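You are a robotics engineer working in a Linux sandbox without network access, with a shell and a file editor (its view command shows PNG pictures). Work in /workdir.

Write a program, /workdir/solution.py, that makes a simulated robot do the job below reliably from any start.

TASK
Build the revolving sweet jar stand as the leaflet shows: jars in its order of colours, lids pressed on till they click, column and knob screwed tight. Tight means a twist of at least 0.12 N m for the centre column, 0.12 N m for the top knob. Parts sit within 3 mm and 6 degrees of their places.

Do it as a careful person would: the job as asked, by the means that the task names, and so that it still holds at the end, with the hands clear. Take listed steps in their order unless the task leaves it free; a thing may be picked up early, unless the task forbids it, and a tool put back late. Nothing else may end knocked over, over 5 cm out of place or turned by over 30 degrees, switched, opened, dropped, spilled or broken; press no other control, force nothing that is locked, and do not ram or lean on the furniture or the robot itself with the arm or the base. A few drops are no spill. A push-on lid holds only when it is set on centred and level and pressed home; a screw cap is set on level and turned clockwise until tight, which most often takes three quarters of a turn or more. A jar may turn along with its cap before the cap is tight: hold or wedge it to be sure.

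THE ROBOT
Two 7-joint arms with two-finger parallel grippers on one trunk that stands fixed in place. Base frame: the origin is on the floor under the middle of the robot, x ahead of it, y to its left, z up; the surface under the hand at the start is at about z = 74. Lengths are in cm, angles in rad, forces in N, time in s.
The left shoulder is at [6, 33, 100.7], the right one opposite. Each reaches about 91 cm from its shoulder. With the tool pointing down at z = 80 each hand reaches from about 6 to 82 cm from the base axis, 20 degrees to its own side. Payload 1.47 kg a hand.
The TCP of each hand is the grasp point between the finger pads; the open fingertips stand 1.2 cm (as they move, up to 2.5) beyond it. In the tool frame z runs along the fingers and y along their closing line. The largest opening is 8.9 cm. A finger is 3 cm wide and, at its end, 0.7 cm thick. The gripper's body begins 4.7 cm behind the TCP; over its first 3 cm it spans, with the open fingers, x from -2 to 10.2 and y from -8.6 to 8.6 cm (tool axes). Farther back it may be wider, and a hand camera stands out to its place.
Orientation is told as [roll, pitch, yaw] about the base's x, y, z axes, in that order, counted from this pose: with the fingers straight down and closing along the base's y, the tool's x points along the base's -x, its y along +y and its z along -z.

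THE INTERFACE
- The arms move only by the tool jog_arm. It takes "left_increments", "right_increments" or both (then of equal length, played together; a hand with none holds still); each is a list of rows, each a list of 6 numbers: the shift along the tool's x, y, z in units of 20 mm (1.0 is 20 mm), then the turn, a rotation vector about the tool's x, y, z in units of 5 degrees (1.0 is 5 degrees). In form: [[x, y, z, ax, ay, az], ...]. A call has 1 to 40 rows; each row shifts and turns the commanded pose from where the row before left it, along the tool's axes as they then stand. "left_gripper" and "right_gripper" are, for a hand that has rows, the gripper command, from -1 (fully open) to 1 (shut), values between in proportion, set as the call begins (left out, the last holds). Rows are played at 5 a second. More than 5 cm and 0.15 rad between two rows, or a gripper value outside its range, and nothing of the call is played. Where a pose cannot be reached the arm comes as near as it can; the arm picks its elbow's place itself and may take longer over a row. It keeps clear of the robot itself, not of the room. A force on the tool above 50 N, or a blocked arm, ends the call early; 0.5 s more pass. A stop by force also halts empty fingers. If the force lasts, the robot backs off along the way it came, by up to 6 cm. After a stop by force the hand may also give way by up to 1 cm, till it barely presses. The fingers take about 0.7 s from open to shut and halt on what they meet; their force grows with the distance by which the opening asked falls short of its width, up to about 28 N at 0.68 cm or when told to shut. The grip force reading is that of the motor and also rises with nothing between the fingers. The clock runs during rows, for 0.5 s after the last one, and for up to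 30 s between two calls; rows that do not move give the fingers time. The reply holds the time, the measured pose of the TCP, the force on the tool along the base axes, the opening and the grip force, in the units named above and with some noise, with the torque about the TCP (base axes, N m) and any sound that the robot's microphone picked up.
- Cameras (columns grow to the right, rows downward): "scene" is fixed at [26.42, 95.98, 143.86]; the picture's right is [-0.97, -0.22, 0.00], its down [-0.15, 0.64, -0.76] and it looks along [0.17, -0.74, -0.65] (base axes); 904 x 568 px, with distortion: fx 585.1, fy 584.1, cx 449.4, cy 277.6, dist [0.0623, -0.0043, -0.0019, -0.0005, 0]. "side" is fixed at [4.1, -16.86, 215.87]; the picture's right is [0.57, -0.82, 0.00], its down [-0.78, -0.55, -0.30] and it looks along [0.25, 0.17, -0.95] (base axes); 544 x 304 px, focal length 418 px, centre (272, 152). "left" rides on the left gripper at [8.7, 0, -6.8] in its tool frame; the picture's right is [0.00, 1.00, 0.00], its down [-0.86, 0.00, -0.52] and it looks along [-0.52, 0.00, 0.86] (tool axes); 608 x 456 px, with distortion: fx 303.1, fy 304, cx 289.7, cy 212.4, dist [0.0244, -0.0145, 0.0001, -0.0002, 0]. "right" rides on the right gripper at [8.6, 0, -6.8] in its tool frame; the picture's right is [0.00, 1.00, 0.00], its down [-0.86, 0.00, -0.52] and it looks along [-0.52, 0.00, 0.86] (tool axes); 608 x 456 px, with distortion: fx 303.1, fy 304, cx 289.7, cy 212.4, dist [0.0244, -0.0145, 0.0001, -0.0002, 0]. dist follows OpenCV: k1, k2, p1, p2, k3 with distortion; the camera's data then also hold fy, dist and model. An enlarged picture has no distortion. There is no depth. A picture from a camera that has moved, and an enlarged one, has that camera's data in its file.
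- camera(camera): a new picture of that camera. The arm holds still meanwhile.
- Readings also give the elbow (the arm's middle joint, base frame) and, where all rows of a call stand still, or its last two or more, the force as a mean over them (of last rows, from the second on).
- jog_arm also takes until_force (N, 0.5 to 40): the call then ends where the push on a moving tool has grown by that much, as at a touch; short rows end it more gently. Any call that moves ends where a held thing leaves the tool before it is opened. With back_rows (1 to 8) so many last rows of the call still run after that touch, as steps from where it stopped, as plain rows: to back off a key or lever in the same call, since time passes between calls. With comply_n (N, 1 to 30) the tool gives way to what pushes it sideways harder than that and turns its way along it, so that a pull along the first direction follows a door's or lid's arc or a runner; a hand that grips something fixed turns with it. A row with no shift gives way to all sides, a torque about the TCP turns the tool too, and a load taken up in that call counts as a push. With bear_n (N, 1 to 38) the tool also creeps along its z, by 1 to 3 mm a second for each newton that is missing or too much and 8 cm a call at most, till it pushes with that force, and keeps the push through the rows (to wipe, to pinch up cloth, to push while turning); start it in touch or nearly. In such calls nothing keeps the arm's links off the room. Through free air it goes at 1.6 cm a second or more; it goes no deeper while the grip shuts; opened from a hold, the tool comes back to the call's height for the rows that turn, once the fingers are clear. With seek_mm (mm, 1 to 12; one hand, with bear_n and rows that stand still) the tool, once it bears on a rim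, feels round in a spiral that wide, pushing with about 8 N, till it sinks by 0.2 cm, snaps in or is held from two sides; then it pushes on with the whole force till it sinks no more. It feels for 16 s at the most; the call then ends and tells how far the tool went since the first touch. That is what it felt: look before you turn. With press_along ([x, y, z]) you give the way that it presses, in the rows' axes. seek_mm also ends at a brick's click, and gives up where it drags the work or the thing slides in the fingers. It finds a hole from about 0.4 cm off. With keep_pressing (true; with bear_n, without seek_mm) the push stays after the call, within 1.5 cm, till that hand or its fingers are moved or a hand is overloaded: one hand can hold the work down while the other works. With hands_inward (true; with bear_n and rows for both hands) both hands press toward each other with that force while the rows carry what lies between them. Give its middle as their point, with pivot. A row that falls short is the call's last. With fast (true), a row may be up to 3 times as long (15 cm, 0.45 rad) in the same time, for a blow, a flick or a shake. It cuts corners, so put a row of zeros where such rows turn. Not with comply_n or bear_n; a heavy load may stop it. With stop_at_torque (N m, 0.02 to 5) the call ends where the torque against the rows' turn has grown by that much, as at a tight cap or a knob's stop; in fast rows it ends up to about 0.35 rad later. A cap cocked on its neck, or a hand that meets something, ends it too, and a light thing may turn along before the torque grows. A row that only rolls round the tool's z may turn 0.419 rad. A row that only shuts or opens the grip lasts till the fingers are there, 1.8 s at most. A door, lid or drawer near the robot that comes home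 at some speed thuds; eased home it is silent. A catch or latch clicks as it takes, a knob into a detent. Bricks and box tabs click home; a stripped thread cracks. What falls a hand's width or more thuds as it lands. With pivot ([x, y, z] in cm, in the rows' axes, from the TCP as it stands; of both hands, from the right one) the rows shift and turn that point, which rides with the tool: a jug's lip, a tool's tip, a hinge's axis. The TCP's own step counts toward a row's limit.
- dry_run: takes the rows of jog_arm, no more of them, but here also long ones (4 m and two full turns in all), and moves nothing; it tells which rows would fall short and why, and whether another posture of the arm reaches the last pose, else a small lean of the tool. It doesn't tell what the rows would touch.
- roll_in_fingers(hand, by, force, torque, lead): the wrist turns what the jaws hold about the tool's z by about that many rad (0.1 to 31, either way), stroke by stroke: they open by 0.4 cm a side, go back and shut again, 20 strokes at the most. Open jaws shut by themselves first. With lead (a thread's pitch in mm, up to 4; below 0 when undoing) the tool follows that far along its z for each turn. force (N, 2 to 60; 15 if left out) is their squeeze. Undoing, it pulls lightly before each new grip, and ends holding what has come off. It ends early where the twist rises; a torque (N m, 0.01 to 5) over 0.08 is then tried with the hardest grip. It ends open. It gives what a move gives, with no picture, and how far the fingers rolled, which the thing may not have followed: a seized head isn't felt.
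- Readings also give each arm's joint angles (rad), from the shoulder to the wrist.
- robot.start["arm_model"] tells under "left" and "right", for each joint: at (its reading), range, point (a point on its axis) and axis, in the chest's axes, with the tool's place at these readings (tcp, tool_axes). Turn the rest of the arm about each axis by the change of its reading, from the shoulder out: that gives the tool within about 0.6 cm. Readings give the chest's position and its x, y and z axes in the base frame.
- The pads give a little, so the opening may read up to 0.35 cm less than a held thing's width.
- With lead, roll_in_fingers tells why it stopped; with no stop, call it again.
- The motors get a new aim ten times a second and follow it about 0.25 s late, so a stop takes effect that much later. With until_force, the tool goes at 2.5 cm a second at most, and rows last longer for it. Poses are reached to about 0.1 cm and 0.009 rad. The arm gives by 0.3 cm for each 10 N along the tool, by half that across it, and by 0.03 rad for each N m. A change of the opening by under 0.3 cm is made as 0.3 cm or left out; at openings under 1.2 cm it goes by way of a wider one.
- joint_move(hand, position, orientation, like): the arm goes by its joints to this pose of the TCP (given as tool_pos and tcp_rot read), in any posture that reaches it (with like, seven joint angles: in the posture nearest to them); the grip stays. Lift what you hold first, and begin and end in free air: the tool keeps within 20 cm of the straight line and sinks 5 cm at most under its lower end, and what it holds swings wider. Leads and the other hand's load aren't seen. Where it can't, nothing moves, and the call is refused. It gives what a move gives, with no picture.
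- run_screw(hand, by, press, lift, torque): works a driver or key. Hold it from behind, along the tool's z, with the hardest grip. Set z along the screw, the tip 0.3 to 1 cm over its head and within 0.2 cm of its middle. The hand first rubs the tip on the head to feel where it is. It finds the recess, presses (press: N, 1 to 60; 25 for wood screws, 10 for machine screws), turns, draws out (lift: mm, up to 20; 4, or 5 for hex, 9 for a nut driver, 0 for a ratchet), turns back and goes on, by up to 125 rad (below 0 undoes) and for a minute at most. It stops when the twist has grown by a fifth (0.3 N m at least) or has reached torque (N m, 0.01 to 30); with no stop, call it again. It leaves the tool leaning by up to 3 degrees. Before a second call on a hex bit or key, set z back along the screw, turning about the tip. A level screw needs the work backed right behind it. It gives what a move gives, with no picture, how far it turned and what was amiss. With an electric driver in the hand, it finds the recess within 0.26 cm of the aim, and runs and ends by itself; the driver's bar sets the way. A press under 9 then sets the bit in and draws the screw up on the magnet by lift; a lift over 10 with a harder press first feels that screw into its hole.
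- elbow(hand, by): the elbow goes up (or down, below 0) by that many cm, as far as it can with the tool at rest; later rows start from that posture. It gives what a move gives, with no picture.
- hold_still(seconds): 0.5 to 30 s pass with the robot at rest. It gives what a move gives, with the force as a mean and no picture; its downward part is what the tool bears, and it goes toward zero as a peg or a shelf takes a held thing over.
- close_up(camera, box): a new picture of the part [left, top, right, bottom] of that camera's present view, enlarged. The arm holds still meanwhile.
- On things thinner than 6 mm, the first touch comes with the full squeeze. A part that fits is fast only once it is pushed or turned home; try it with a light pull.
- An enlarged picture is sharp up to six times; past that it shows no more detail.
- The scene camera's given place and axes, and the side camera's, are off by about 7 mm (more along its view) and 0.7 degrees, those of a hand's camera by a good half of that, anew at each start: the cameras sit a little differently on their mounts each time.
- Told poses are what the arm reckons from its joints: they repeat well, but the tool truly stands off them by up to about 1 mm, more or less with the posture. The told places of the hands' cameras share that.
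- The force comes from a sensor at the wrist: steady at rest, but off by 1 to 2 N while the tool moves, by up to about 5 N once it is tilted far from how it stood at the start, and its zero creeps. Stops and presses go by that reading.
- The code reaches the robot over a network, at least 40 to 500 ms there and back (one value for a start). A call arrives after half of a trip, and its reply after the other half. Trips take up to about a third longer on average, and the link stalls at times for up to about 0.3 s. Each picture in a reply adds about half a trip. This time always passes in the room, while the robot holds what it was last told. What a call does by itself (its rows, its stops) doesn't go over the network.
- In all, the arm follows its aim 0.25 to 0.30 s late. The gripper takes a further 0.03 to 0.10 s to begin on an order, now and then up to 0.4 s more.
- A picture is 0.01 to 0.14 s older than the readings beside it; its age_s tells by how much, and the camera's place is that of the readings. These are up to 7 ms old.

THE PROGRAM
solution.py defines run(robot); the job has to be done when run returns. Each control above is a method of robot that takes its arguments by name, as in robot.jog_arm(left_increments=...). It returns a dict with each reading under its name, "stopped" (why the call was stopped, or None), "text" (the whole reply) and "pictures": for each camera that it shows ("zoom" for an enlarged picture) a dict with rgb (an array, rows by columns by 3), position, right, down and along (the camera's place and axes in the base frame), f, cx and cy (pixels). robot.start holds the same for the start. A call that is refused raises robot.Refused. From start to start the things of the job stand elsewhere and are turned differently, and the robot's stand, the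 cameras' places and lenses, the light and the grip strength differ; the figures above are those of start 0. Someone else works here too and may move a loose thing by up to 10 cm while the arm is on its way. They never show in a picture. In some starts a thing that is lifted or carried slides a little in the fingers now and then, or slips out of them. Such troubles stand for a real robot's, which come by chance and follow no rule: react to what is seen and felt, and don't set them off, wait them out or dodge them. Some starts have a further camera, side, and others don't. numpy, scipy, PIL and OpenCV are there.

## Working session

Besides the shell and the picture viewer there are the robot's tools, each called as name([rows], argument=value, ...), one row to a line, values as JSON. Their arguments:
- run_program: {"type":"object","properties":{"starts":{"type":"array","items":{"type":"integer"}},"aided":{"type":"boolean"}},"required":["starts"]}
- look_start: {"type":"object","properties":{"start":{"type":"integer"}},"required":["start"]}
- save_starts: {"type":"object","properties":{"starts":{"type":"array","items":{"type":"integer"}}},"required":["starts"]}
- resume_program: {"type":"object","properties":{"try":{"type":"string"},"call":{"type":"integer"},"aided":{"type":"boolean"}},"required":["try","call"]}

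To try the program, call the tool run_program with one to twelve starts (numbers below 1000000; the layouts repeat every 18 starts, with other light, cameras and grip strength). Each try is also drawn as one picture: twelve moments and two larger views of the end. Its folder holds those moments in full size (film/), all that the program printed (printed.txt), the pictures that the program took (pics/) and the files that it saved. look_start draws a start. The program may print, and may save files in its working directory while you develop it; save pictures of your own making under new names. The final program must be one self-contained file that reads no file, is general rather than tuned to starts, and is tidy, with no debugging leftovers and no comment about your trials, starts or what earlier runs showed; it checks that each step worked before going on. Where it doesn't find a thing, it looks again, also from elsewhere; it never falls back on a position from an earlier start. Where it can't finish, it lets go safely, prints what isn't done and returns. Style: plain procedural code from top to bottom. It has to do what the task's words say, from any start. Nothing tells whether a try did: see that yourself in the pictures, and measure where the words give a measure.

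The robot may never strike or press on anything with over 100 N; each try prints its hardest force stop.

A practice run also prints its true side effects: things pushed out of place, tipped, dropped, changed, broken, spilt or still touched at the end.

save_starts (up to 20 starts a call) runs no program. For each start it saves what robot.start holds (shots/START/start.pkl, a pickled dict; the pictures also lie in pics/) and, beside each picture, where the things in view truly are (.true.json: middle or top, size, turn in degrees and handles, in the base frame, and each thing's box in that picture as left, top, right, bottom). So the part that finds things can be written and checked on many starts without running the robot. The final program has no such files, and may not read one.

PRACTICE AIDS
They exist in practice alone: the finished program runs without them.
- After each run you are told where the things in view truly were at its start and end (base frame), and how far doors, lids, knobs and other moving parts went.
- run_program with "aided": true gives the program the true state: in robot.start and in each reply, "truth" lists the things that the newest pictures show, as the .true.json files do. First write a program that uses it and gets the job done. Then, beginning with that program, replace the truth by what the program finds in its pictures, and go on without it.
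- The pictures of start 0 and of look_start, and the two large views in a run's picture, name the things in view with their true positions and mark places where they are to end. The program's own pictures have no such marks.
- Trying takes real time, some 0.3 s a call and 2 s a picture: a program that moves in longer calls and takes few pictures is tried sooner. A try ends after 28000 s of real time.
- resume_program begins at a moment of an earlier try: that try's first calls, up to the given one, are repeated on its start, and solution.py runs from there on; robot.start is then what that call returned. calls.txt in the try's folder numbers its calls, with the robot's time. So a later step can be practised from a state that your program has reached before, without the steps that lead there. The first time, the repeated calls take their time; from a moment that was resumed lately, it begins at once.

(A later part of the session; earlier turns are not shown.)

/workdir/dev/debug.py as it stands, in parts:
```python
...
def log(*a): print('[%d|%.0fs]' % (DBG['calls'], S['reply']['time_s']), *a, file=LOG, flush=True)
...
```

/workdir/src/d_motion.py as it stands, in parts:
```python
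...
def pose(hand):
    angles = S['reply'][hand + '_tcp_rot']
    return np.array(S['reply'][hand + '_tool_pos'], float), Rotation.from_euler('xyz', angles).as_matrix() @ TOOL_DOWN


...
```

```bash
cd /workdir && for s in 2 4 5; do echo == $s; grep -nE "TROUBLE|stopped|LOSE|thud" runs/019_start$s/log.txt | cut -c1-260 | head -14; done; echo; awk '/add_screw \(.knob/{f=1} f' runs/019_start3/log.txt | cut -c1-230 | head -60
```

```text
== 2
29:[44|98s] jog_ l 25 {'until_force': 4} [55.99, 21.51, 79.19] [0.004, 0.004, 2.88] F [0.0, 0.6, 0.5] gap 2.95 q7 -0.19/-0.04 el 125/126 ["stopped in row 25 (left hand): the force on the tool changed by as much as was asked; the commanded pose now lies on the 
46:[60|123s] jog_ l 23 {'until_force': 4} [56.03, 21.61, 81.44] [-0.006, -0.009, -2.618] F [0.2, 0.4, -1.9] gap 2.48 q7 0.58/0.74 el 126/126 ["stopped in row 23 (left hand): the force on the tool changed by as much as was asked; the commanded pose now lies on 
64:[76|150s] jog_ l 11 {'until_force': 4} [66.0, 39.75, 78.85] [-0.005, 1.051, 1.544] F [-0.1, 0.6, 0.2] gap 2.33 q7 -2.26/-2.33 el 110/110 ["stopped in row 11 (left hand): the force on the tool changed by as much as was asked; the commanded pose now lies on t
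81:[92|175s] jog_ l 12 {'until_force': 4} [56.16, 21.55, 89.72] [0.0, 0.011, -3.14] F [-0.1, 0.2, 0.2] gap 3.17 q7 0.22/0.23 el 128/128 ["stopped in row 12 (left hand): the force on the tool changed by as much as was asked; the commanded pose now lies on the r
83:[94|260s] roll l 0 {'by': 31, 'lead': 1.25, 'torque': 0.26, 'force': 15} [56.01, 21.55, 89.37] [0.004, 0.007, 3.098] F [-0.4, 0.0, 0.5] gap 4.75 q7 0.19/0.18 el 128/128 ['fingers rolled: 0.017', 'strokes: 2', 'stopped: the twist at the wrist rose to the tor
101:[111|286s] jog_ l 16 {'until_force': 4} [60.35, 26.05, 82.77] [-0.005, 0.01, -2.265] F [-0.6, 0.2, -1.0] gap 5.12 q7 0.96/1.02 el 125/125 ["stopped in row 14 (left hand): the force on the tool changed by as much as was asked; the commanded pose now lies on
108:[117|294s] LOSE yellow jar [40.94 -2.81 74.09] None
124:[134|321s] jog_ l 15 {'until_force': 4} [51.47, 25.8, 82.65] [-0.002, 0.007, -0.871] F [1.2, -0.4, 0.6] gap 5.12 q7 2.40/2.43 el 129/129 ["stopped in row 13 (left hand): the force on the tool changed by as much as was asked; the commanded pose now lies on 
142:[151|348s] jog_ l 14 {'until_force': 4} [51.81, 17.02, 82.71] [-0.005, -0.005, 0.869] F [-0.4, 0.3, 1.0] gap 5.12 q7 -1.92/-1.93 el 128/128 ["stopped in row 12 (left hand): the force on the tool changed by as much as was asked; the commanded pose now lies 
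160:[168|374s] jog_ l 15 {'until_force': 4} [60.52, 17.33, 83.14] [0.002, 0.003, 2.438] F [0.3, 0.1, -1.1] gap 5.12 q7 -0.49/-0.43 el 124/124 ["stopped in row 11 (left hand): the force on the tool changed by as much as was asked; the commanded pose now lies on
162:[170|377s] jog_ l 6 {'until_force': 8} [60.52, 17.28, 82.77] [0.007, -0.002, 2.44] F [-1.3, 1.8, 0.5] gap 5.12 q7 -0.49/-0.43 el 124/124 ["stopped in row 6 (left hand): the force on the tool changed by as much as was asked; the commanded pose now lies on t
180:[187|404s] jog_ l 15 {'until_force': 4} [60.33, 25.97, 87.24] [-0.007, -0.007, -2.358] F [-0.4, -0.2, 1.8] gap 1.76 q7 0.79/0.91 el 126/126 ["stopped in row 13 (left hand): the force on the tool changed by as much as was asked; the commanded pose now lies 
186:[193|412s] jog_ l 12 {'until_force': 3} [60.35, 25.93, 88.31] [-0.007, -0.007, -2.358] F [-0.4, -0.1, 1.0] gap 0.0 q7 0.80/0.91 el 126/126 ["stopped in row 9 (left hand): the force on the tool changed by as much as was asked; the commanded pose now lies on
203:[209|436s] jog_ l 16 {'until_force': 4} [51.73, 25.81, 87.21] [0.0, 0.002, 3.051] F [0.0, 0.4, 1.4] gap 1.8 q7 0.04/0.07 el 129/129 ["stopped in row 13 (left hand): the force on the tool changed by as much as was asked; the commanded pose now lies on the r
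== 4
30:[45|97s] jog_ l 25 {'until_force': 4} [41.07, 25.23, 78.98] [-0.001, -0.002, -2.88] F [0.0, -0.1, 0.4] gap 2.96 q7 0.48/0.48 el 130/130 ["stopped in row 25 (left hand): the force on the tool changed by as much as was asked; the commanded pose now lies on th
47:[61|122s] jog_ l 23 {'until_force': 4} [40.97, 25.21, 81.21] [0.0, 0.0, -3.138] F [0.3, 0.4, -2.6] gap 2.59 q7 0.16/0.22 el 130/130 ["stopped in row 23 (left hand): the force on the tool changed by as much as was asked; the commanded pose now lies on the ro
65:[77|145s] jog_ l 10 {'until_force': 4} [57.54, 45.8, 78.6] [0.012, 1.043, 1.785] F [-0.2, -0.2, 0.6] gap 2.32 q7 -2.23/-2.49 el 115/117 ["stopped in row 10 (left hand): the force on the tool changed by as much as was asked; the commanded pose now lies on th
82:[93|171s] jog_ l 12 {'until_force': 4} [41.0, 25.24, 89.73] [0.0, 0.014, 3.14] F [0.3, 0.0, 0.0] gap 3.12 q7 -0.02/0.22 el 129/130 ["stopped in row 11 (left hand): the force on the tool changed by as much as was asked; the commanded pose now lies on the row
84:[95|256s] roll l 0 {'by': 31, 'lead': 1.25, 'torque': 0.26, 'force': 15} [41.01, 25.23, 89.24] [0.014, 0.009, 3.066] F [0.4, -0.4, -0.1] gap 4.64 q7 0.07/0.13 el 130/130 ['fingers rolled: 0.175', 'strokes: 2', 'stopped: the twist at the wrist rose to the to
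102:[112|283s] jog_ l 15 {'until_force': 4} [45.4, 29.57, 82.52] [-0.002, -0.002, -2.443] F [0.9, -0.2, 0.4] gap 5.12 q7 0.78/0.79 el 130/130 ["stopped in row 14 (left hand): the force on the tool changed by as much as was asked; the commanded pose now lies on
120:[129|309s] jog_ l 14 {'until_force': 4} [36.64, 29.54, 82.51] [-0.011, -0.005, -0.877] F [1.3, -0.8, 0.1] gap 5.2 q7 2.20/2.36 el 130/130 ["stopped in row 13 (left hand): the force on the tool changed by as much as was asked; the commanded pose now lies on
139:[147|338s] jog_ l 15 {'until_force': 4} [36.73, 20.91, 82.91] [-0.003, 0.002, 0.882] F [2.6, 1.9, -2.4] gap 5.2 q7 -1.83/-1.89 el 130/130 ["stopped in row 12 (left hand): the force on the tool changed by as much as was asked; the commanded pose now lies on
141:[149|340s] jog_ l 6 {'until_force': 8} [36.78, 20.79, 82.51] [-0.012, 0.0, 0.88] F [0.9, 0.0, 0.2] gap 5.2 q7 -1.84/-1.89 el 130/130 ["stopped in row 5 (left hand): the force on the tool changed by as much as was asked; the commanded pose now lies on the r
159:[166|367s] jog_ l 15 {'until_force': 4} [45.41, 21.13, 83.02] [-0.005, 0.002, 2.356] F [0.6, 0.0, -1.7] gap 5.15 q7 -0.49/-0.49 el 130/130 ["stopped in row 11 (left hand): the force on the tool changed by as much as was asked; the commanded pose now lies o
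161:[168|370s] jog_ l 6 {'until_force': 8} [45.56, 21.23, 82.68] [0.002, 0.009, 2.356] F [0.0, 0.6, 0.0] gap 5.15 q7 -0.51/-0.51 el 130/130 ["stopped in row 5 (left hand): the force on the tool changed by as much as was asked; the commanded pose now lies on th
179:[185|396s] jog_ l 15 {'until_force': 4} [45.05, 29.7, 87.47] [0.003, -0.009, -2.276] F [1.0, -0.2, -0.7] gap 1.79 q7 0.97/0.94 el 130/130 ["stopped in row 11 (left hand): the force on the tool changed by as much as was asked; the commanded pose now lies on
181:[187|398s] jog_ l 7 {'until_force': 8} [45.16, 29.78, 87.1] [0.007, -0.007, -2.276] F [1.6, -0.2, 1.6] gap 1.79 q7 0.96/0.93 el 130/130 ["stopped in row 6 (left hand): the force on the tool changed by as much as was asked; the commanded pose now lies on th
187:[193|406s] jog_ l 12 {'until_force': 3} [45.07, 29.62, 88.32] [0.005, -0.007, -2.267] F [0.4, -0.4, 0.2] gap 0.0 q7 0.98/0.95 el 130/130 ["stopped in row 8 (left hand): the force on the tool changed by as much as was asked; the commanded pose now lies on t
== 5
28:[43|96s] jog_ l 26 {'until_force': 4} [54.88, 28.63, 79.11] [-0.005, 0.002, -2.098] F [0.1, 0.0, 0.1] gap 2.96 q7 0.94/1.14 el 126/127 ["stopped in row 26 (left hand): the force on the tool changed by as much as was asked; the commanded pose now lies on the
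45:[59|124s] jog_ l 24 {'until_force': 4} [54.96, 28.58, 81.2] [0.0, 0.005, -2.623] F [0.3, 0.4, -2.2] gap 2.48 q7 0.48/0.61 el 127/127 ["stopped in row 24 (left hand): the force on the tool changed by as much as was asked; the commanded pose now lies on the r
63:[75|152s] jog_ l 11 {'until_force': 4} [53.17, 52.94, 79.08] [0.01, -0.708, 2.395] F [0.6, 0.2, 0.1] gap 2.32 q7 -0.78/-0.64 el 119/120 ["stopped in row 11 (left hand): the force on the tool changed by as much as was asked; the commanded pose now lies on th
80:[91|180s] jog_ l 12 {'until_force': 4} [54.82, 28.55, 89.67] [-0.005, 0.002, -2.096] F [0.7, -0.2, 0.5] gap 3.07 q7 1.09/1.14 el 129/129 ["stopped in row 12 (left hand): the force on the tool changed by as much as was asked; the commanded pose now lies on t
81:[92|255s] roll l 0 {'by': 31, 'lead': 1.25, 'torque': 0.26, 'force': 15} [54.8, 28.62, 89.3] [-0.007, 0.002, 1.822] F [-0.1, 0.3, -0.1] gap 4.64 q7 -1.22/-1.23 el 129/129 ['fingers rolled: 18.745', 'strokes: 8', 'stopped: the twist at the wrist rose to the 
98:[108|281s] jog_ l 10 {'until_force': 4} [59.88, 52.17, 79.54] [0.001, 0.298, 2.354] F [0.3, 0.0, 0.0] gap 5.12 q7 -1.52/-1.56 el 124/124 ["stopped in row 10 (left hand): the force on the tool changed by as much as was asked; the commanded pose now lies on t
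114:[124|308s] jog_ l 15 {'until_force': 4} [59.32, 32.93, 82.67] [0.002, -0.002, -2.264] F [0.0, -0.1, 0.4] gap 5.15 q7 0.79/0.88 el 126/126 ["stopped in row 14 (left hand): the force on the tool changed by as much as was asked; the commanded pose now lies on
132:[142|338s] jog_ r 10 {'until_force': 4} [50.24, -5.92, 78.82] [0.009, -0.002, 2.875] F [0.6, 0.1, -0.4] gap 5.15 q7 0.76/0.82 el 125/125 ["stopped in row 10 (right hand): the force on the tool changed by as much as was asked; the commanded pose now lies on
150:[161|379s] jog_ l 15 {'until_force': 4} [50.48, 33.0, 82.63] [0.002, -0.005, -0.876] F [0.0, -0.3, 0.9] gap 5.12 q7 2.20/2.26 el 129/129 ["stopped in row 13 (left hand): the force on the tool changed by as much as was asked; the commanded pose now lies on 
168:[178|410s] jog_ l 15 {'until_force': 4} [50.42, 24.08, 82.71] [-0.002, 0.002, 0.869] F [0.6, -0.1, 0.3] gap 5.2 q7 -2.04/-2.08 el 129/129 ["stopped in row 13 (left hand): the force on the tool changed by as much as was asked; the commanded pose now lies on
186:[195|440s] jog_ l 15 {'until_force': 4} [59.29, 24.17, 83.02] [-0.002, 0.004, 2.445] F [-1.0, 0.9, -0.4] gap 5.15 q7 -0.46/-0.53 el 126/126 ["stopped in row 10 (left hand): the force on the tool changed by as much as was asked; the commanded pose now lies 
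188:[197|443s] jog_ l 6 {'until_force': 8} [59.32, 24.16, 82.92] [-0.009, -0.009, 2.447] F [-1.6, 1.4, 0.7] gap 5.15 q7 -0.44/-0.51 el 125/126 ["stopped in row 5 (left hand): the force on the tool changed by as much as was asked; the commanded pose now lies on
194:[202|449s] jog_ l 15 {'until_force': 4} [59.2, 24.26, 82.59] [0.0, 0.004, 2.447] F [-0.2, 0.3, 0.1] gap 5.15 q7 -0.46/-0.53 el 125/126 ["stopped in row 13 (left hand): the force on the tool changed by as much as was asked; the commanded pose now lies on th
212:[219|475s] jog_ l 15 {'until_force': 4} [59.01, 33.0, 87.2] [0.0, 0.003, -2.361] F [-0.2, -0.4, 1.1] gap 1.76 q7 0.76/0.78 el 127/127 ["stopped in row 12 (left hand): the force on the tool changed by as much as was asked; the commanded pose now lies on the

[291|692s] STEP add_screw ('knob', 'small carrier') real 966s cpu 51s
[293|699s] jog_ l 20 {'gripper': 0.02} [67.88, 20.4, 83.17] [0.002, -0.526, -1.937] F [-0.4, 0.7, 0.3] gap 4.35 q7 1.01/1.03 el 116/116 
[294|699s] fit f069_c294_knob o [66.34 17.83 75.33] d [-0.42  0.17  0.  ] axis [0.35 0.94 0.  ] yaw 69.4 score 0.33 ERR [0.06 0.47 0.03] tilt 90 yaw -11.0
[294|699s] recognise [67.23 20.89 75.33] [-0.19 -0.98  0.  ] score 0.81
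[296|708s] jog_ l 27 {'gripper': 0.02} [66.64, 17.95, 83.2] [0.002, -0.525, 1.386] F [-1.3, -1.1, -0.6] gap 4.35 q7 -1.06/-1.09 el 118/118 
[297|708s] fit f070_c297_knob o [67.16 20.67 75.33] d [-0.06 -0.23  0.  ] axis [-0.18 -0.98  0.  ] yaw -100.6 score 0.60 ERR [-0.06 -0.06  0.03] tilt 90 yaw -11.0
[297|708s] recognise [67.17 20.67 75.33] [-0.19 -0.98  0.  ] score 0.60
[297|708s] GRIP knob left [ 0.   -0.52  0.  ] stand up cost 0.68
[298|710s] jog_ l 1  [66.66, 17.67, 83.09] [-0.003, -0.518, 1.389] F [-1.3, -0.7, -0.3] gap 4.35 q7 -1.05/-1.09 el 118/118 
[299|713s] jog_ l 12 {'until_force': 5} [66.6, 17.82, 77.25] [-0.003, -0.518, 1.389] F [-1.1, -1.1, -0.8] gap 4.35 q7 -1.00/-1.03 el 116/116 
[300|715s] jog_ l 1 {'gripper': 1.0} [66.59, 17.82, 77.24] [-0.003, -0.516, 1.389] F [-1.5, -0.9, -0.5] gap 2.8 q7 -1.00/-1.03 el 116/116 
[301|715s] fit f071_c301_knob o [67.14 20.73 75.25] d [-0.03  0.06 -0.08] axis [-0.18 -0.98  0.  ] yaw -100.5 score 0.61 ERR [-0.08  0.01 -0.04] tilt 90 yaw -10.0
[302|717s] jog_ l 3  [66.55, 17.83, 80.2] [-0.003, -0.516, 1.389] F [-0.8, -0.6, -1.4] gap 2.8 q7 -1.02/-1.06 el 117/117 
[304|723s] jog_ l 18  [66.36, 23.92, 79.89] [0.003, 1.052, 1.387] F [-0.3, 1.0, -0.6] gap 2.8 q7 -2.11/-2.31 el 110/112 
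[305|723s] fit f072_c305_knob o [65.98 21.96 76.88] d [-0.07 -0.08 -0.1 ] axis [-0. -0.  1.] yaw -100.8 score 0.63 ERR [-0.02  0.06  0.03] tilt 0 yaw -11.0
[305|723s] LOAD knob slid(tool) [-0.03  0.01  0.04] rot [ 0. -0.  0.] before ERR [0.04 0.14 0.13] tilt 0 yaw -11.0 after ERR [0.03 0.13 0.09] tilt 0 yaw -11.0
[306|725s] jog_ l 1  [66.33, 23.89, 79.9] [0.007, 1.05, 1.389] F [-0.3, 1.1, -0.3] gap 2.8 q7 -2.11/-2.30 el 110/112 
[307|728s] jog_ l 11 {'until_force': 4} [66.39, 23.82, 77.06] [0.005, 1.053, 1.387] F [-0.1, 0.9, 0.6] gap 2.8 q7 -2.13/-2.33 el 108/110 ["stopped in row 11 (left hand): the force on the tool changed by as much as was asked; the c
[308|729s] jog_ l 1 {'gripper': -0.08} [66.39, 23.82, 77.06] [0.005, 1.053, 1.387] F [0.1, 0.9, 0.2] gap 4.77 q7 -2.13/-2.33 el 108/110 
[309|731s] jog_ l 3  [66.41, 23.83, 82.68] [0.003, 1.051, 1.387] F [-0.3, 1.0, 0.0] gap 4.77 q7 -2.08/-2.28 el 111/113 
[311|738s] jog_ l 25 {'gripper': 0.02} [66.01, 22.01, 83.7] [-0.005, 0.002, 3.14] F [-0.6, -0.1, 0.4] gap 4.35 q7 0.12/0.18 el 122/122 
[312|738s] fit f073_c312_knob o [66.01 21.92 73.98] d [ 0.01 -0.08  0.  ] axis [-0.  0.  1.] yaw -100.8 score 0.75 ERR [-0.09  0.02  0.03] tilt 0 yaw -11.0
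[312|738s] recognise [66.01 21.91 73.98] [0. 0. 1.] score 0.75
[312|738s] GRIP knob left [0. 0. 0.] build cost 0.38
[313|740s] jog_ l 1  [66.04, 21.9, 83.69] [-0.005, 0.002, 3.138] F [-0.3, -0.3, 0.3] gap 4.35 q7 0.12/0.18 el 122/122 
[314|743s] jog_ l 12 {'until_force': 5} [66.02, 21.88, 77.83] [-0.005, 0.002, 3.14] F [-0.6, -0.3, 0.1] gap 4.35 q7 0.11/0.19 el 120/120 
[315|745s] jog_ l 1 {'gripper': 1.0} [65.97, 21.91, 77.83] [-0.005, 0.002, 3.14] F [-0.9, -0.5, 0.0] gap 2.75 q7 0.11/0.19 el 120/120 
[316|745s] fit f074_c316_knob o [65.96 21.91 73.85] d [-0.05 -0.01 -0.13] axis [-0.01  0.    1.  ] yaw -100.8 score 0.77 ERR [-0.16  0.01 -0.2 ] tilt 0 yaw -11.0
[317|747s] jog_ l 3  [65.92, 21.97, 80.82] [-0.005, 0.002, 3.14] F [-0.6, 0.0, -0.8] gap 2.75 q7 0.12/0.19 el 121/121 
[319|753s] jog_ l 19  [47.84, 17.04, 99.58] [-0.002, 0.0, 3.138] F [-0.8, -0.1, -0.4] gap 2.75 q7 0.37/0.36 el 130/130 
[320|753s] fit f075_c320_knob o [47.87 17.01 95.66] d [-0.   -0.02 -0.07] axis [0.01 0.   1.  ] yaw -100.9 score 0.80 ERR [-0.02  0.02 -0.09] tilt 0 yaw -11.0
[320|753s] LOAD knob slid(tool) [ 0.08  0.01 -0.06] rot [ 0.   -0.02  0.  ] before ERR [-0.03  0.04 -0.02] tilt 0 yaw -11.0 after ERR [0.05 0.02 0.04] tilt 0 yaw -11.0
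[321|753s] fit f076_c321_smallcarrier o [47.82 16.99 88.98] d [0.01 0.02 0.  ] axis [0.01 0.   1.  ] yaw 67.5 score 0.92 ERR [ 0.04 -0.   -0.02] tilt 0 yaw -83.0
[322|756s] jog_ l 1  [47.73, 16.97, 99.58] [-0.001, 0.019, 3.138] F [-0.8, -0.2, -0.9] gap 2.75 q7 0.38/0.37 el 130/130 
[323|759s] jog_ l 13 {'until_force': 4} [47.81, 17.02, 96.74] [-0.001, 0.019, 3.138] F [-0.4, -0.2, 0.1] gap 2.75 q7 0.38/0.37 el 130/130 ["stopped in row 10 (left hand): the force on the tool changed by as much as was asked; the 
[324|760s] jog_ l 1  [47.79, 17.0, 96.74] [-0.005, 0.021, 3.138] F [3.2, -1.0, -1.0] gap 2.75 q7 0.38/0.37 el 130/130 
[325|762s] jog_ l 4 {'until_force': 8} [47.77, 17.01, 96.74] [-0.003, 0.026, 3.138] F [2.9, -1.2, -0.4] gap 2.75 q7 0.38/0.37 el 130/130 ["stopped in row 4 (left hand): the force on the tool changed by as much as was asked; the co
[326|764s] jog_ l 2  [47.56, 17.01, 99.48] [-0.007, 0.015, 3.138] F [-0.5, -0.1, -0.1] gap 2.75 q7 0.38/0.37 el 130/130 
[327|764s] fit f077_c327_knob o [47.72 17.03 95.59] d [ 0.03  0.02 -0.1 ] axis [-0.03 -0.    1.  ] yaw -100.9 score 0.80 ERR [-0.04  0.03 -0.06] tilt 2 yaw -10.0
[327|764s] LOAD knob slid(tool) [ 0.03 -0.03 -0.03] rot [-0.    0.02 -0.  ] before ERR [-0.    0.    0.05] tilt 2 yaw -10.0 after ERR [0.03 0.03 0.08] tilt 2 yaw -10.0
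[328|764s] fit f078_c328_smallcarrier o [47.84 17.01 88.98] d [0.01 0.01 0.  ] axis [0.01 0.   1.  ] yaw 67.2 score 0.91 ERR [ 0.05  0.01 -0.02] tilt 0 yaw -83.0
[329|767s] jog_ l 1  [47.77, 16.97, 99.48] [-0.007, -0.005, 3.138] F [-0.3, -0.4, -0.5] gap 2.75 q7 0.37/0.37 el 130/130 
[330|770s] jog_ l 12 {'until_force': 4} [47.82, 16.98, 96.74] [-0.009, -0.002, 3.138] F [2.0, 0.5, -0.2] gap 2.75 q7 0.37/0.37 el 130/130 ["stopped in row 9 (left hand): the force on the tool changed by as much as was asked; the c
[331|771s] jog_ l 1  [47.81, 16.99, 96.74] [-0.007, -0.004, 3.138] F [5.3, -0.6, -1.2] gap 2.75 q7 0.37/0.37 el 130/130 
[332|773s] jog_ l 5 {'until_force': 8} [47.83, 16.99, 96.73] [-0.003, -0.007, 3.138] F [2.5, 0.3, -0.4] gap 2.75 q7 0.37/0.36 el 130/130 ["stopped in row 4 (left hand): the force on the tool changed by as much as was asked; the co
[333|774s] jog_ l 2  [47.57, 17.01, 99.42] [-0.002, -0.015, 3.138] F [-0.2, 0.1, -0.4] gap 2.75 q7 0.36/0.36 el 130/130 
[334|774s] fit f079_c334_knob o [47.7  16.99 95.57] d [ 0.03 -0.03 -0.1 ] axis [-0.04  0.    1.  ] yaw -100.9 score 0.78 ERR [ 0.03 -0.01  0.01] tilt 3 yaw -9.0
[334|774s] LOAD knob slid(tool) [ 0.01  0.02 -0.04] rot [-0.    0.04 -0.  ] before ERR [0.08 0.03 0.11] tilt 3 yaw -9.0 after ERR [0.09 0.   0.15] tilt 3 yaw -9.0
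[335|774s] fit f080_c335_smallcarrier o [47.85 16.98 88.98] d [ 0.02 -0.03  0.  ] axis [0.01 0.   1.  ] yaw 67.3 score 0.90 ERR [-0.03 -0.02 -0.02] tilt 0 yaw -83.0
[336|777s] jog_ l 1  [47.79, 16.96, 99.46] [-0.002, -0.04, 3.14] F [-0.4, -0.1, -0.4] gap 2.75 q7 0.36/0.35 el 130/130 
[337|780s] jog_ l 12 {'until_force': 4} [47.9, 17.02, 96.77] [-0.004, -0.04, 3.14] F [-0.6, -0.4, 0.1] gap 2.75 q7 0.35/0.35 el 130/130 ["stopped in row 9 (left hand): the force on the tool changed by as much as was asked; the com
[338|781s] jog_ l 1  [47.88, 17.01, 96.78] [-0.004, -0.038, 3.14] F [3.7, 0.4, -1.1] gap 2.72 q7 0.36/0.35 el 130/130 
[339|783s] jog_ l 5 {'until_force': 8} [47.88, 17.0, 96.77] [-0.005, -0.042, 3.135] F [2.3, 0.2, 0.2] gap 2.72 q7 0.35/0.35 el 130/130 ["stopped in row 5 (left hand): the force on the tool changed by as much as was asked; the comm
[340|785s] jog_ l 2  [47.73, 16.88, 99.4] [-0.002, -0.049, 3.133] F [-0.7, -0.2, -0.2] gap 2.72 q7 0.35/0.35 el 130/130 
[340|785s] TROUBLE Trouble('the knob does not go into its place')
[342|790s] jog_ l 20  [65.87, 22.11, 80.7] [-0.008, -0.042, 3.133] F [-0.8, -0.3, -0.8] gap 2.72 q7 0.13/0.17 el 120/120 
[343|790s] fit f081_c343_knob o [65.95 22.15 76.75] d [ 0.01  0.03 -0.23] axis [-0.06 -0.    1.  ] yaw -101.3 score 0.81 ERR [-0.05  0.04 -0.1 ] tilt 3 yaw -7.0
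[343|790s] LOAD knob slid(tool) [-0.03 -0.04  0.09] rot [-0.    0.04 -0.  ] before ERR [0.04 0.01 0.13] tilt 3 yaw -7.0 after ERR [0.01 0.05 0.03] tilt 3 yaw -7.0
[344|793s] jog_ l 1  [66.12, 22.03, 80.7] [-0.007, -0.085, 3.133] F [-0.7, -0.7, -0.5] gap 2.72 q7 0.12/0.16 el 119/119 
[345|796s] jog_ l 11 {'until_force': 4} [66.09, 21.97, 77.84] [-0.003, -0.092, 3.133] F [-0.3, -0.2, 0.1] gap 2.72 q7 0.12/0.16 el 118/118 ["stopped in row 11 (left hand): the force on the tool changed by as much as was asked; the
```

View /workdir/runs/019_start5/film.png

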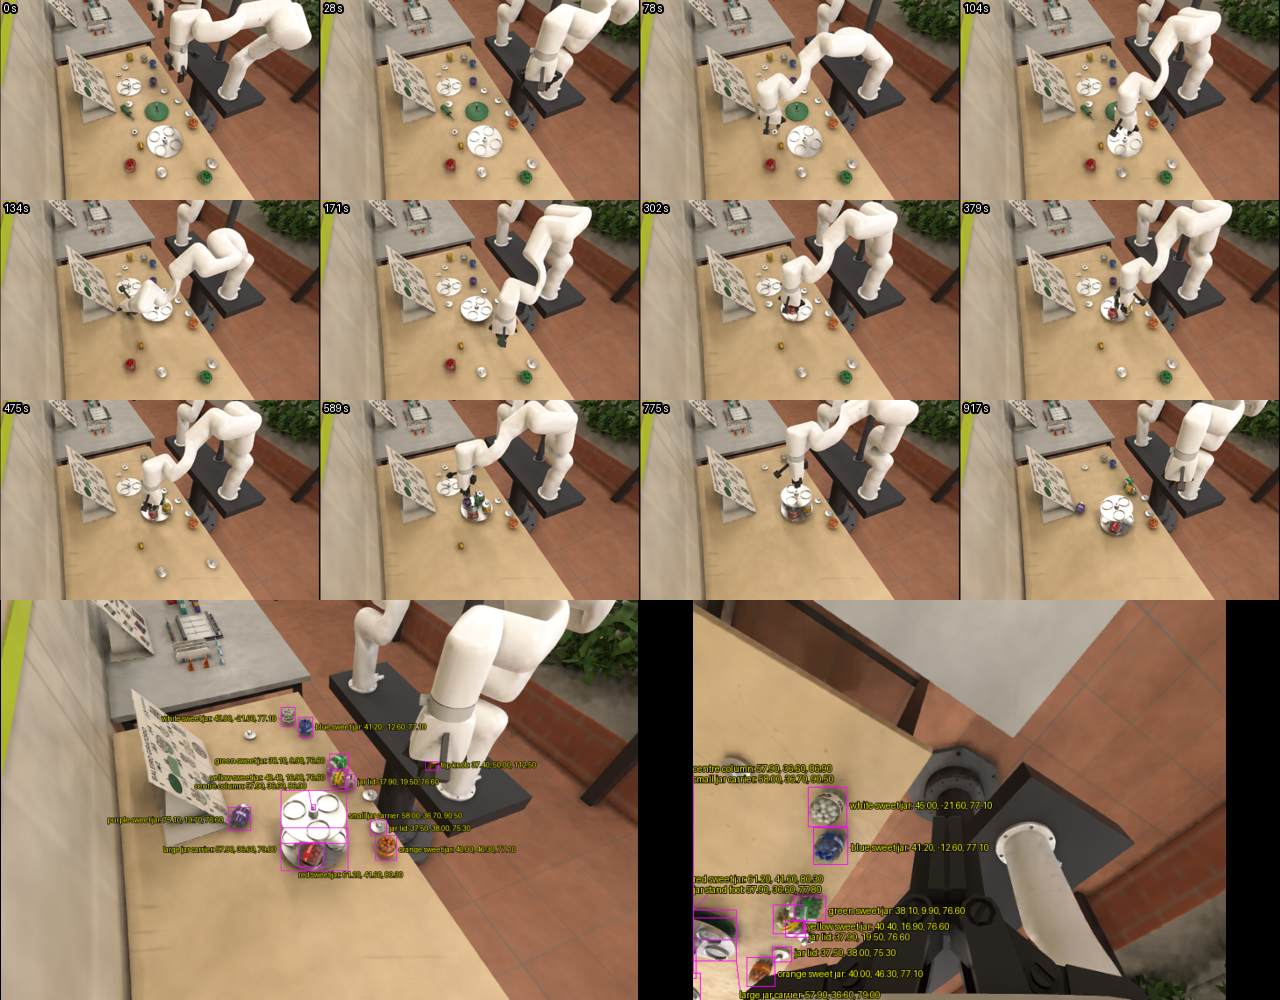

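```bash
cd /workdir && cat > dev/lg.py <<'EOF'
"""lg.py run_dir from_call to_call [grep] : compact log"""
import sys,re
d,a,b=sys.argv[1],int(sys.argv[2]),int(sys.argv[3]); pat=sys.argv[4] if len(sys.argv)>4 else ''
for l in open(f'runs/{d}/log.txt'):
    m=re.match(r'\[(\d+)\|',l)
    if not m or not a<=int(m[1])<=b or not re.search(pat,l): continue
    l=re.sub(r'\["stopped in row (\d+) \(\w+ hand\): the force on the tool changed by as much[^"]*"',r'[touch@\1',l)
    l=re.sub(r" q7 \S+ el \S+",'',l).replace('jog_ ','').replace("'until_force'",'uf').replace("'gripper'",'g').replace(', ',' ')
    l=re.sub(r'\s+',' ',l); l=re.sub(r'; the commanded pose.*?(?=["\'])','',l)
    print(l[:230])
EOF
for s in 2 4 5; do echo == $s; python3 dev/lg.py 019_start$s 0 999 'TROUBLE|LOSE|STEP add_screw|heard: th' | head -12; done
```

```text
== 2
[63|126s] STEP add_screw ('column' 'large carrier') real 206s cpu 35s 
[117|294s] LOSE yellow jar [40.94 -2.81 74.09] None 
[331|628s] STEP add_screw ('knob' 'small carrier') real 894s cpu 55s 
[392|712s] TROUBLE Trouble('the knob does not go into its place') 
[430|762s] TROUBLE Trouble('the knob does not go into its place') 
[468|807s] TROUBLE Trouble('the knob does not go into its place') 
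[506|855s] TROUBLE Trouble('the knob does not go into its place') 
== 4
[64|125s] STEP add_screw ('column' 'large carrier') real 201s cpu 30s 
[272|525s] LOSE bearing 1 [57.19 13.93 76.94] None 
[272|525s] TROUBLE Trouble('the bearing 1 slipped out of the fingers') 
[312|592s] STEP add_screw ('knob' 'small carrier') real 883s cpu 51s 
[375|696s] TROUBLE Trouble('the stand is not where it was') 
[377|699s] LOSE knob [46.77 21.78 94.89] None 
[382|707s] TROUBLE Trouble('the left arm was stopped on its way') 
[385|712s] LOSE knob [29.71 4.11 75.3 ] None 
[448|812s] TROUBLE Trouble('the knob was not found') 
== 5
[62|127s] STEP add_screw ('column' 'large carrier') real 190s cpu 29s 
[313|633s] LOSE bearing 1 [52.43 6.32 81.62] None 
[313|633s] TROUBLE Trouble('the bearing 1 slipped out of the fingers') 
[367|728s] STEP add_screw ('knob' 'small carrier') real 1064s cpu 52s 
[413|802s] LOSE knob [54.58 28.68 94.91] None 
[413|802s] TROUBLE Trouble('the knob slipped out of the fingers') 
[420|820s] l 23 {g: 0.02} [55.53 51.61 83.3] [0.003 -0.513 -3.021] F [0.5 -0.3 -0.4] gap 4.35 ['heard: thud'] 
[421|820s] LOSE knob [52.53 51.23 75.39] thud 
[471|902s] TROUBLE Trouble('the knob does not go into its place') 
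[477|912s] LOSE knob [66.06 46.04 77.1 ] None 
```

```bash
cd /workdir && python3 dev/lg.py 019_start4 358 386; echo; python3 dev/lg.py 019_start5 408 422;  python3 dev/lg.py 019_start5 468 480; echo; python3 dev/lg.py 019_start2 503 514
```

```text
[359|680s] l 19 [41.07 25.39 99.52] [0.0 0.0 3.14] F [0.8 0.1 -1.3] gap 2.72 
[360|680s] fit f079_c360_knob o [41.03 25.4 95.61] d [-0.05 0.09 -0.07] axis [ 0. -0. 1.] yaw 0.0 score 0.69 ERR [-0.17 -0.01 -0.14] tilt 1 yaw 150.0 
[360|680s] LOAD knob slid(tool) [-0. -0. -0.03] rot [-0. -0. 0.] before ERR [-0.11 -0.1 -0.07] tilt 1 yaw 150.0 after ERR [-0.11 -0.09 -0.04] tilt 1 yaw 150.0 
[361|680s] fit f080_c361_smallcarrier o [41.02 25.26 88.95] d [-0.01 -0.03 0. ] axis [ 0.01 -0. 1. ] yaw 60.7 score 0.90 ERR [-0.07 0.06 -0.05] tilt 0 yaw -89.0 
[362|681s] l 1 [40.99 25.3 99.53] [0.005 0.007 3.14] F [0.7 0.2 -1.4] gap 2.72 
[363|684s] l 12 {uf: 4} [40.96 25.26 96.66] [0.005 0.007 3.14] F [-1.2 -1.8 -0.5] gap 2.69 [touch@10] 
[364|684s] l 1 [40.96 25.26 96.66] [0.005 0.007 3.14] F [-1.4 -1.7 -0.2] gap 2.69 
[365|686s] l 4 {uf: 8} [40.98 25.26 96.65] [0.002 0.002 3.136] F [-2.4 -2.3 0.6] gap 2.69 [touch@4] 
[366|688s] l 2 [41.09 25.48 99.44] [0.002 0.004 3.138] F [0.9 -0.2 -1.4] gap 2.69 
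[367|688s] fit f081_c367_knob o [41.19 25.47 95.53] d [ 0.07 0.07 -0.1 ] axis [-0.03 -0. 1. ] yaw -0.1 score 0.65 ERR [-0.06 0.06 -0.12] tilt 2 yaw 146.0 
[367|688s] LOAD knob slid(tool) [0.07 0.01 0. ] rot [0. 0.03 0. ] before ERR [-0.08 -0.01 -0.02] tilt 2 yaw 146.0 after ERR [-0.01 -0.02 -0.02] tilt 2 yaw 146.0 
[368|688s] fit f082_c368_smallcarrier o [40.96 25.32 88.95] d [-0.05 0.06 0. ] axis [ 0.01 -0. 1. ] yaw 61.0 score 0.89 ERR [-0.03 0.02 -0.05] tilt 0 yaw -89.0 
[369|690s] l 1 [40.97 25.42 99.48] [0.0 -0.019 3.138] F [1.1 0.1 -1.4] gap 2.69 
[370|692s] l 12 {uf: 4} [40.99 25.28 96.69] [-0.002 -0.017 3.138] F [2.1 -2.5 -1.3] gap 2.69 [touch@10] 
[371|693s] l 1 [40.96 25.33 96.7] [0.001 -0.018 3.134] F [3.6 -5.0 -1.8] gap 2.69 
[372|695s] l 4 {uf: 8} [40.99 25.28 96.68] [0.004 -0.021 3.14] F [1.1 -1.5 -0.6] gap 2.69 [touch@4] 
[373|696s] l 2 [40.46 25.47 98.62] [0.0 -0.038 3.14] F [-1.4 0.2 -30.5] gap 2.69 
[374|696s] fit f083_c374_knob o [40.58 25.43 95.1 ] d [0.14 0.05 0.29] axis [-0. -0. 1.] yaw 0.0 score 0.67 ERR [-0.13 0.03 -0.15] tilt 0 yaw 144.0 
[374|696s] LOAD knob slid(tool) [ 0.14 0.03 -0.39] rot [0. 0.01 0. ] before ERR [-0.23 -0.03 -0.44] tilt 0 yaw 144.0 after ERR [-0.07 -0.06 -0.06] tilt 0 yaw 144.0 
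[375|696s] fit f084_c375_smallcarrier o [40.45 25.5 88.95] d [-0.51 0.18 0. ] axis [-0. -0.02 1. ] yaw 63.0 score 0.26 ERR [-0.25 0.07 -2.15] tilt 0 yaw -90.0 
[375|696s] TROUBLE Trouble('the stand is not where it was') 
[377|699s] l 19 [46.54 21.92 98.31] [0.004 -0.019 3.14] F [0.9 0.0 -0.8] gap 0.0 ['stopped in row 6 (left hand): the held thing left the tool'] 
[377|699s] LOSE knob [46.77 21.78 94.89] None 
[379|702s] l 14 {g: -1.0} [48.08 25.55 100.96] [-0.002 0.0 -1.911] F [0.9 -0.2 -0.6] gap 8.88 
[380|702s] SPOTTED knob 30,4 0.40 MISSING [] 
[382|707s] l 26 {g: 0.02} [43.95 17.55 98.59] [-0.031 0.045 -2.913] F [0.8 0.0 -2.0] gap 4.83 ['stops so far: 1 the hardest at 67 N' 'stopped in row 11 (left hand): the force on the tool passed its limit at 67 N (the readings are 
[382|707s] TROUBLE Trouble('the left arm was stopped on its way') 
[384|712s] l 18 {g: 0.02} [29.86 6.56 83.12] [-0.005 -0.004 1.55] F [1.0 -0.3 -0.8] gap 4.32 ['stops so far: 1 the hardest at 67 N'] 
[385|712s] fit f085_c385_knob o [27.23 6.07 75.3 ] d [-2.48 1.97 0. ] axis [0.08 1. 0. ] yaw 85.2 score 0.09 ERR [-16.52 -15.38 -19.3 ] tilt 0 yaw 118.0 
[385|712s] recognise [31.3 7.16 75.3 ] [-0.82 -0.57 0. ] score 0.13 
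[385|712s] LOSE knob [29.71 4.11 75.3 ] None 

[408|794s] fit f093_c408_smallcarrier o [54.82 28.55 89.04] d [ 0.01 -0.01 0. ] axis [ 0.01 -0. 1. ] yaw 37.3 score 0.87 ERR [ 0.04 -0.15 0.04] tilt 0 yaw -113.0 
[409|796s] l 1 [54.92 28.6 99.39] [0.007 -0.054 -3.138] F [0.6 -0.5 -0.5] gap 2.72 
[410|798s] l 12 {uf: 4} [54.99 28.55 96.71] [0.007 -0.054 -3.138] F [0.9 0.0 -0.1] gap 2.72 [touch@9] 
[411|799s] l 1 [54.96 28.54 96.71] [0.005 -0.051 -3.136] F [4.1 -0.6 -0.3] gap 2.72 
[412|801s] l 4 {uf: 8} [54.95 28.55 96.71] [0.005 -0.044 -3.136] F [4.0 -0.9 -0.2] gap 2.72 [touch@4] 
[413|802s] l 2 [54.67 28.73 98.66] [0.002 -0.056 -3.136] F [0.2 0.5 -4.2] gap 1.89 
[413|802s] LOSE knob [54.58 28.68 94.91] None 
[413|802s] TROUBLE Trouble('the knob slipped out of the fingers') 
[415|806s] l 15 {g: -1.0} [55.32 32.52 101.83] [0.009 0.002 -1.728] F [0.7 -0.4 -0.1] gap 8.88 
[415|806s] SPOTTED MISSING ['knob'] 
[417|812s] l 27 {g: -1.0} [54.51 24.7 100.96] [0.005 0.0 1.548] F [0.6 -0.1 0.2] gap 8.88 
[418|812s] SPOTTED knob 53,51 0.40 MISSING [] 
[420|820s] l 23 {g: 0.02} [55.53 51.61 83.3] [0.003 -0.513 -3.021] F [0.5 -0.3 -0.4] gap 4.35 ['heard: thud'] 
[421|820s] fit f094_c421_knob o [50.22 49.77 75.39] d [-2.31 -1.47 0. ] axis [0.99 0.1 0. ] yaw 5.8 score 0.11 ERR [-14.74 6.34 0.09] tilt 90 yaw 40.0 
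[421|820s] recognise [52.62 50.89 75.39] [0.6 0.8 0. ] score 0.14 
[421|820s] LOSE knob [52.53 51.23 75.39] thud 
[468|898s] l 12 {uf: 4} [54.7 29.31 96.73] [0.003 -0.068 -3.142] F [0.9 -0.3 0.0] gap 2.69 [touch@11] 
[469|899s] l 1 [54.67 29.32 96.73] [0.004 -0.064 -3.141] F [5.3 -1.7 -1.2] gap 2.69 
[470|900s] l 4 {uf: 8} [54.66 29.32 96.73] [0.009 -0.057 -3.142] F [3.4 -1.6 -0.4] gap 2.69 [touch@4] 
[471|902s] l 2 [54.25 29.56 99.04] [0.01 -0.072 -3.14] F [0.8 0.4 -22.6] gap 2.69 
[471|902s] TROUBLE Trouble('the knob does not go into its place') 
[473|906s] l 18 [63.85 41.27 95.9] [0.038 -0.016 3.135] F [-2.4 -6.1 -1.8] gap 2.85 ['stops so far: 1 the hardest at 76 N' 'stopped in row 14 (left hand): the force on the tool passed its limit at 76 N (the readings are from after
[475|908s] l 15 [65.54 44.29 91.23] [0.018 0.033 3.14] F [0.5 -0.1 -1.6] gap 2.59 ['stops so far: 2 the hardest at 76 N' 'stopped in row 9 (left hand): the force on the tool passed its limit at 59 N (the readings are from after th
[477|912s] l 11 [66.05 46.1 80.83] [0.0 -0.059 3.138] F [0.5 -0.4 -0.6] gap 2.08 ['stops so far: 2 the hardest at 76 N'] 
[477|912s] LOSE knob [66.06 46.04 77.1 ] None 
[477|912s] STEP park ('left',) real 1383s cpu 61s 
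[479|917s] l 21 [37.69 50.23 110.17] [-0.002 -0.004 -2.141] F [0.6 -0.1 -0.8] gap 2.08 ['stops so far: 2 the hardest at 76 N'] 
[479|917s] END real 1394s 

[503|851s] l 12 {uf: 4} [56.03 21.49 96.74] [-0.002 -0.028 -3.139] F [0.0 0.1 0.2] gap 2.76 [touch@10] 
[504|852s] l 1 [56.03 21.49 96.74] [-0.002 -0.026 -3.139] F [1.6 -1.6 -1.9] gap 2.76 
[505|854s] l 4 {uf: 8} [56.04 21.49 96.74] [-0.002 -0.026 -3.139] F [-0.3 0.0 0.5] gap 2.76 [touch@4] 
[506|855s] l 2 [55.76 21.67 98.66] [-0.003 -0.044 -3.14] F [-1.1 1.9 -25.7] gap 2.71 
[506|855s] TROUBLE Trouble('the knob does not go into its place') 
[508|859s] l 18 [66.07 33.34 96.04] [0.056 0.016 3.117] F [-4.2 -3.5 -12.5] gap 2.68 ['stops so far: 1 the hardest at 68 N' 'stopped in row 14 (left hand): the force on the tool passed its limit at 68 N (the readings are from afte
[508|859s] STEP park ('left',) real 1344s cpu 67s 
[510|861s] l 15 [66.8 35.61 91.7] [0.043 0.017 3.114] F [-0.8 1.0 4.5] gap 2.68 ['stops so far: 2 the hardest at 72 N' 'stopped in row 9 (left hand): the force on the tool passed its limit at 72 N (the readings are from after the 
[512|863s] l 11 [67.1 35.92 91.7] [0.052 0.017 3.105] F [-2.3 -0.6 4.6] gap 2.68 ['stops so far: 3 the hardest at 72 N' 'stopped in row 7 (left hand): the force on the tool passed its limit at 71 N (the readings are from after the
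[514|865s] l 11 [67.39 36.42 91.65] [0.053 0.023 3.096] F [-1.6 -1.2 4.4] gap 2.68 ['stops so far: 4 the hardest at 72 N' 'stopped in row 7 (left hand): the force on the tool passed its limit at 66 N (the readings are from after t
```

```bash
cd /workdir && for s in 1 2 3 4 5 6; do echo == $s; grep -E "^\[[0-9|s]*\] roll" runs/019_start$s/log.txt | sed -E 's/.*gap/gap/' | cut -c1-250; grep -E "bear_n" runs/019_start$s/log.txt | sed -E "s/.*bear_n': ([0-9]+)\} \[[^,]*, [^,]*, ([0-9.]+)\].*F (\[[^]]*\]).*el [0-9/]*/\1 z\2 \3/" | cut -c1-60 | tr '\n' ';'; echo; done; python3 dev/lg.py 019_start6 0 330 'STEP add_bearing|TROUBLE'
```

```text
== 1
gap 4.65 q7 -1.82/-2.05 el 130/130 ['fingers rolled: 18.64', 'strokes: 8', 'stopped: the twist at the wrist rose to the torque asked for']
20 z87.93 [0.0, 3.9, 19.1] ['heard: snap'];20 z88.05 [-5.8, 4.4, 19.2] ['heard: snap'];20 z87.89 [-3.8, -2.1, 20.7] ['heard: snap'];20 z87.94 [-0.8, 1.0, 19.4] ;30 z87.84 [-3.9, 2.7, 30.1] ['heard: snap'];
== 2
gap 4.75 q7 -2.67/-2.74 el 128/128 ['fingers rolled: 18.675', 'strokes: 7']
gap 4.75 q7 0.19/0.18 el 128/128 ['fingers rolled: 0.017', 'strokes: 2', 'stopped: the twist at the wrist rose to the torque asked for']
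20 z87.99 [-0.6, 1.9, 19.8] ['heard: snap'];20 z88.07 [-6.5, 4.6, 20.0] ;30 z88.02 [-9.3, 6.7, 30.7] ['heard: snap'];20 z88.0 [-4.2, -1.5, 19.3] ['heard: snap'];20 z87.94 [-3.5, 1.5, 20.7] ['heard: snap'];
== 3
gap 4.77 q7 -2.61/-2.61 el 130/130 ['fingers rolled: 18.675', 'strokes: 7']
gap 4.77 q7 0.33/0.32 el 130/130 ['fingers rolled: 0.017', 'strokes: 2', 'stopped: the twist at the wrist rose to the torque asked for']
20 z87.92 [-1.2, 1.8, 19.2] ['heard: snap'];20 z88.02 [-6.1, 4.7, 19.7] ['heard: snap'];20 z87.92 [-4.2, -1.2, 20.1] ['heard: snap'];20 z87.91 [-2.8, 0.7, 20.1] ['heard: snap'];
== 4
gap 4.72 q7 -2.73/-2.78 el 130/130 ['fingers rolled: 18.675', 'strokes: 7']
gap 4.64 q7 0.07/0.13 el 130/130 ['fingers rolled: 0.175', 'strokes: 2', 'stopped: the twist at the wrist rose to the torque asked for']
20 z87.99 [-0.6, -0.5, 19.4] ;30 z87.92 [-1.8, -0.2, 29.8] ['heard: snap'];20 z88.06 [-5.9, 4.5, 19.4] ['heard: snap'];20 z87.97 [-4.9, -3.7, 19.5] ['heard: snap'];20 z87.93 [-0.8, 0.4, 19.7] ['heard: snap'];
== 5
gap 4.64 q7 -1.22/-1.23 el 129/129 ['fingers rolled: 18.745', 'strokes: 8', 'stopped: the twist at the wrist rose to the torque asked for']
20 z88.06 [-0.5, 0.9, 19.0] ;30 z87.96 [-2.5, 0.4, 29.0] ['heard: snap'];20 z88.02 [-5.7, 2.8, 19.3] ['heard: snap'];20 z88.02 [-4.4, -2.8, 20.1] ;30 z87.95 [-7.3, -4.7, 30.0] ['heard: snap'];20 z87.96 [-2.2, -0.1, 20.5] ['heard: snap'];
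== 6
gap 4.76 q7 -2.73/-2.74 el 130/131 ['fingers rolled: 17.279', 'strokes: 7']
gap 4.71 q7 -1.40/-1.39 el 130/131 ['fingers rolled: 1.484', 'strokes: 3', 'stopped: the twist at the wrist rose to the torque asked for']
20 z88.01 [-0.4, 1.8, 20.2] ['heard: snap'];20 z88.11 [-5.3, 5.3, 20.1] ['heard: snap'];20 z88.1 [-3.8, -3.0, 18.6] ;30 z87.98 [-7.1, -4.9, 29.4] ['heard: snap'];20 z87.96 [-2.4, 1.8, 20.4] ['heard: snap'];
[48|113s] STEP add_bearing ('lower bearing',) real 176s cpu 34s 
[79|160s] TROUBLE Trouble('the bearing 1 does not go into its place') 
```

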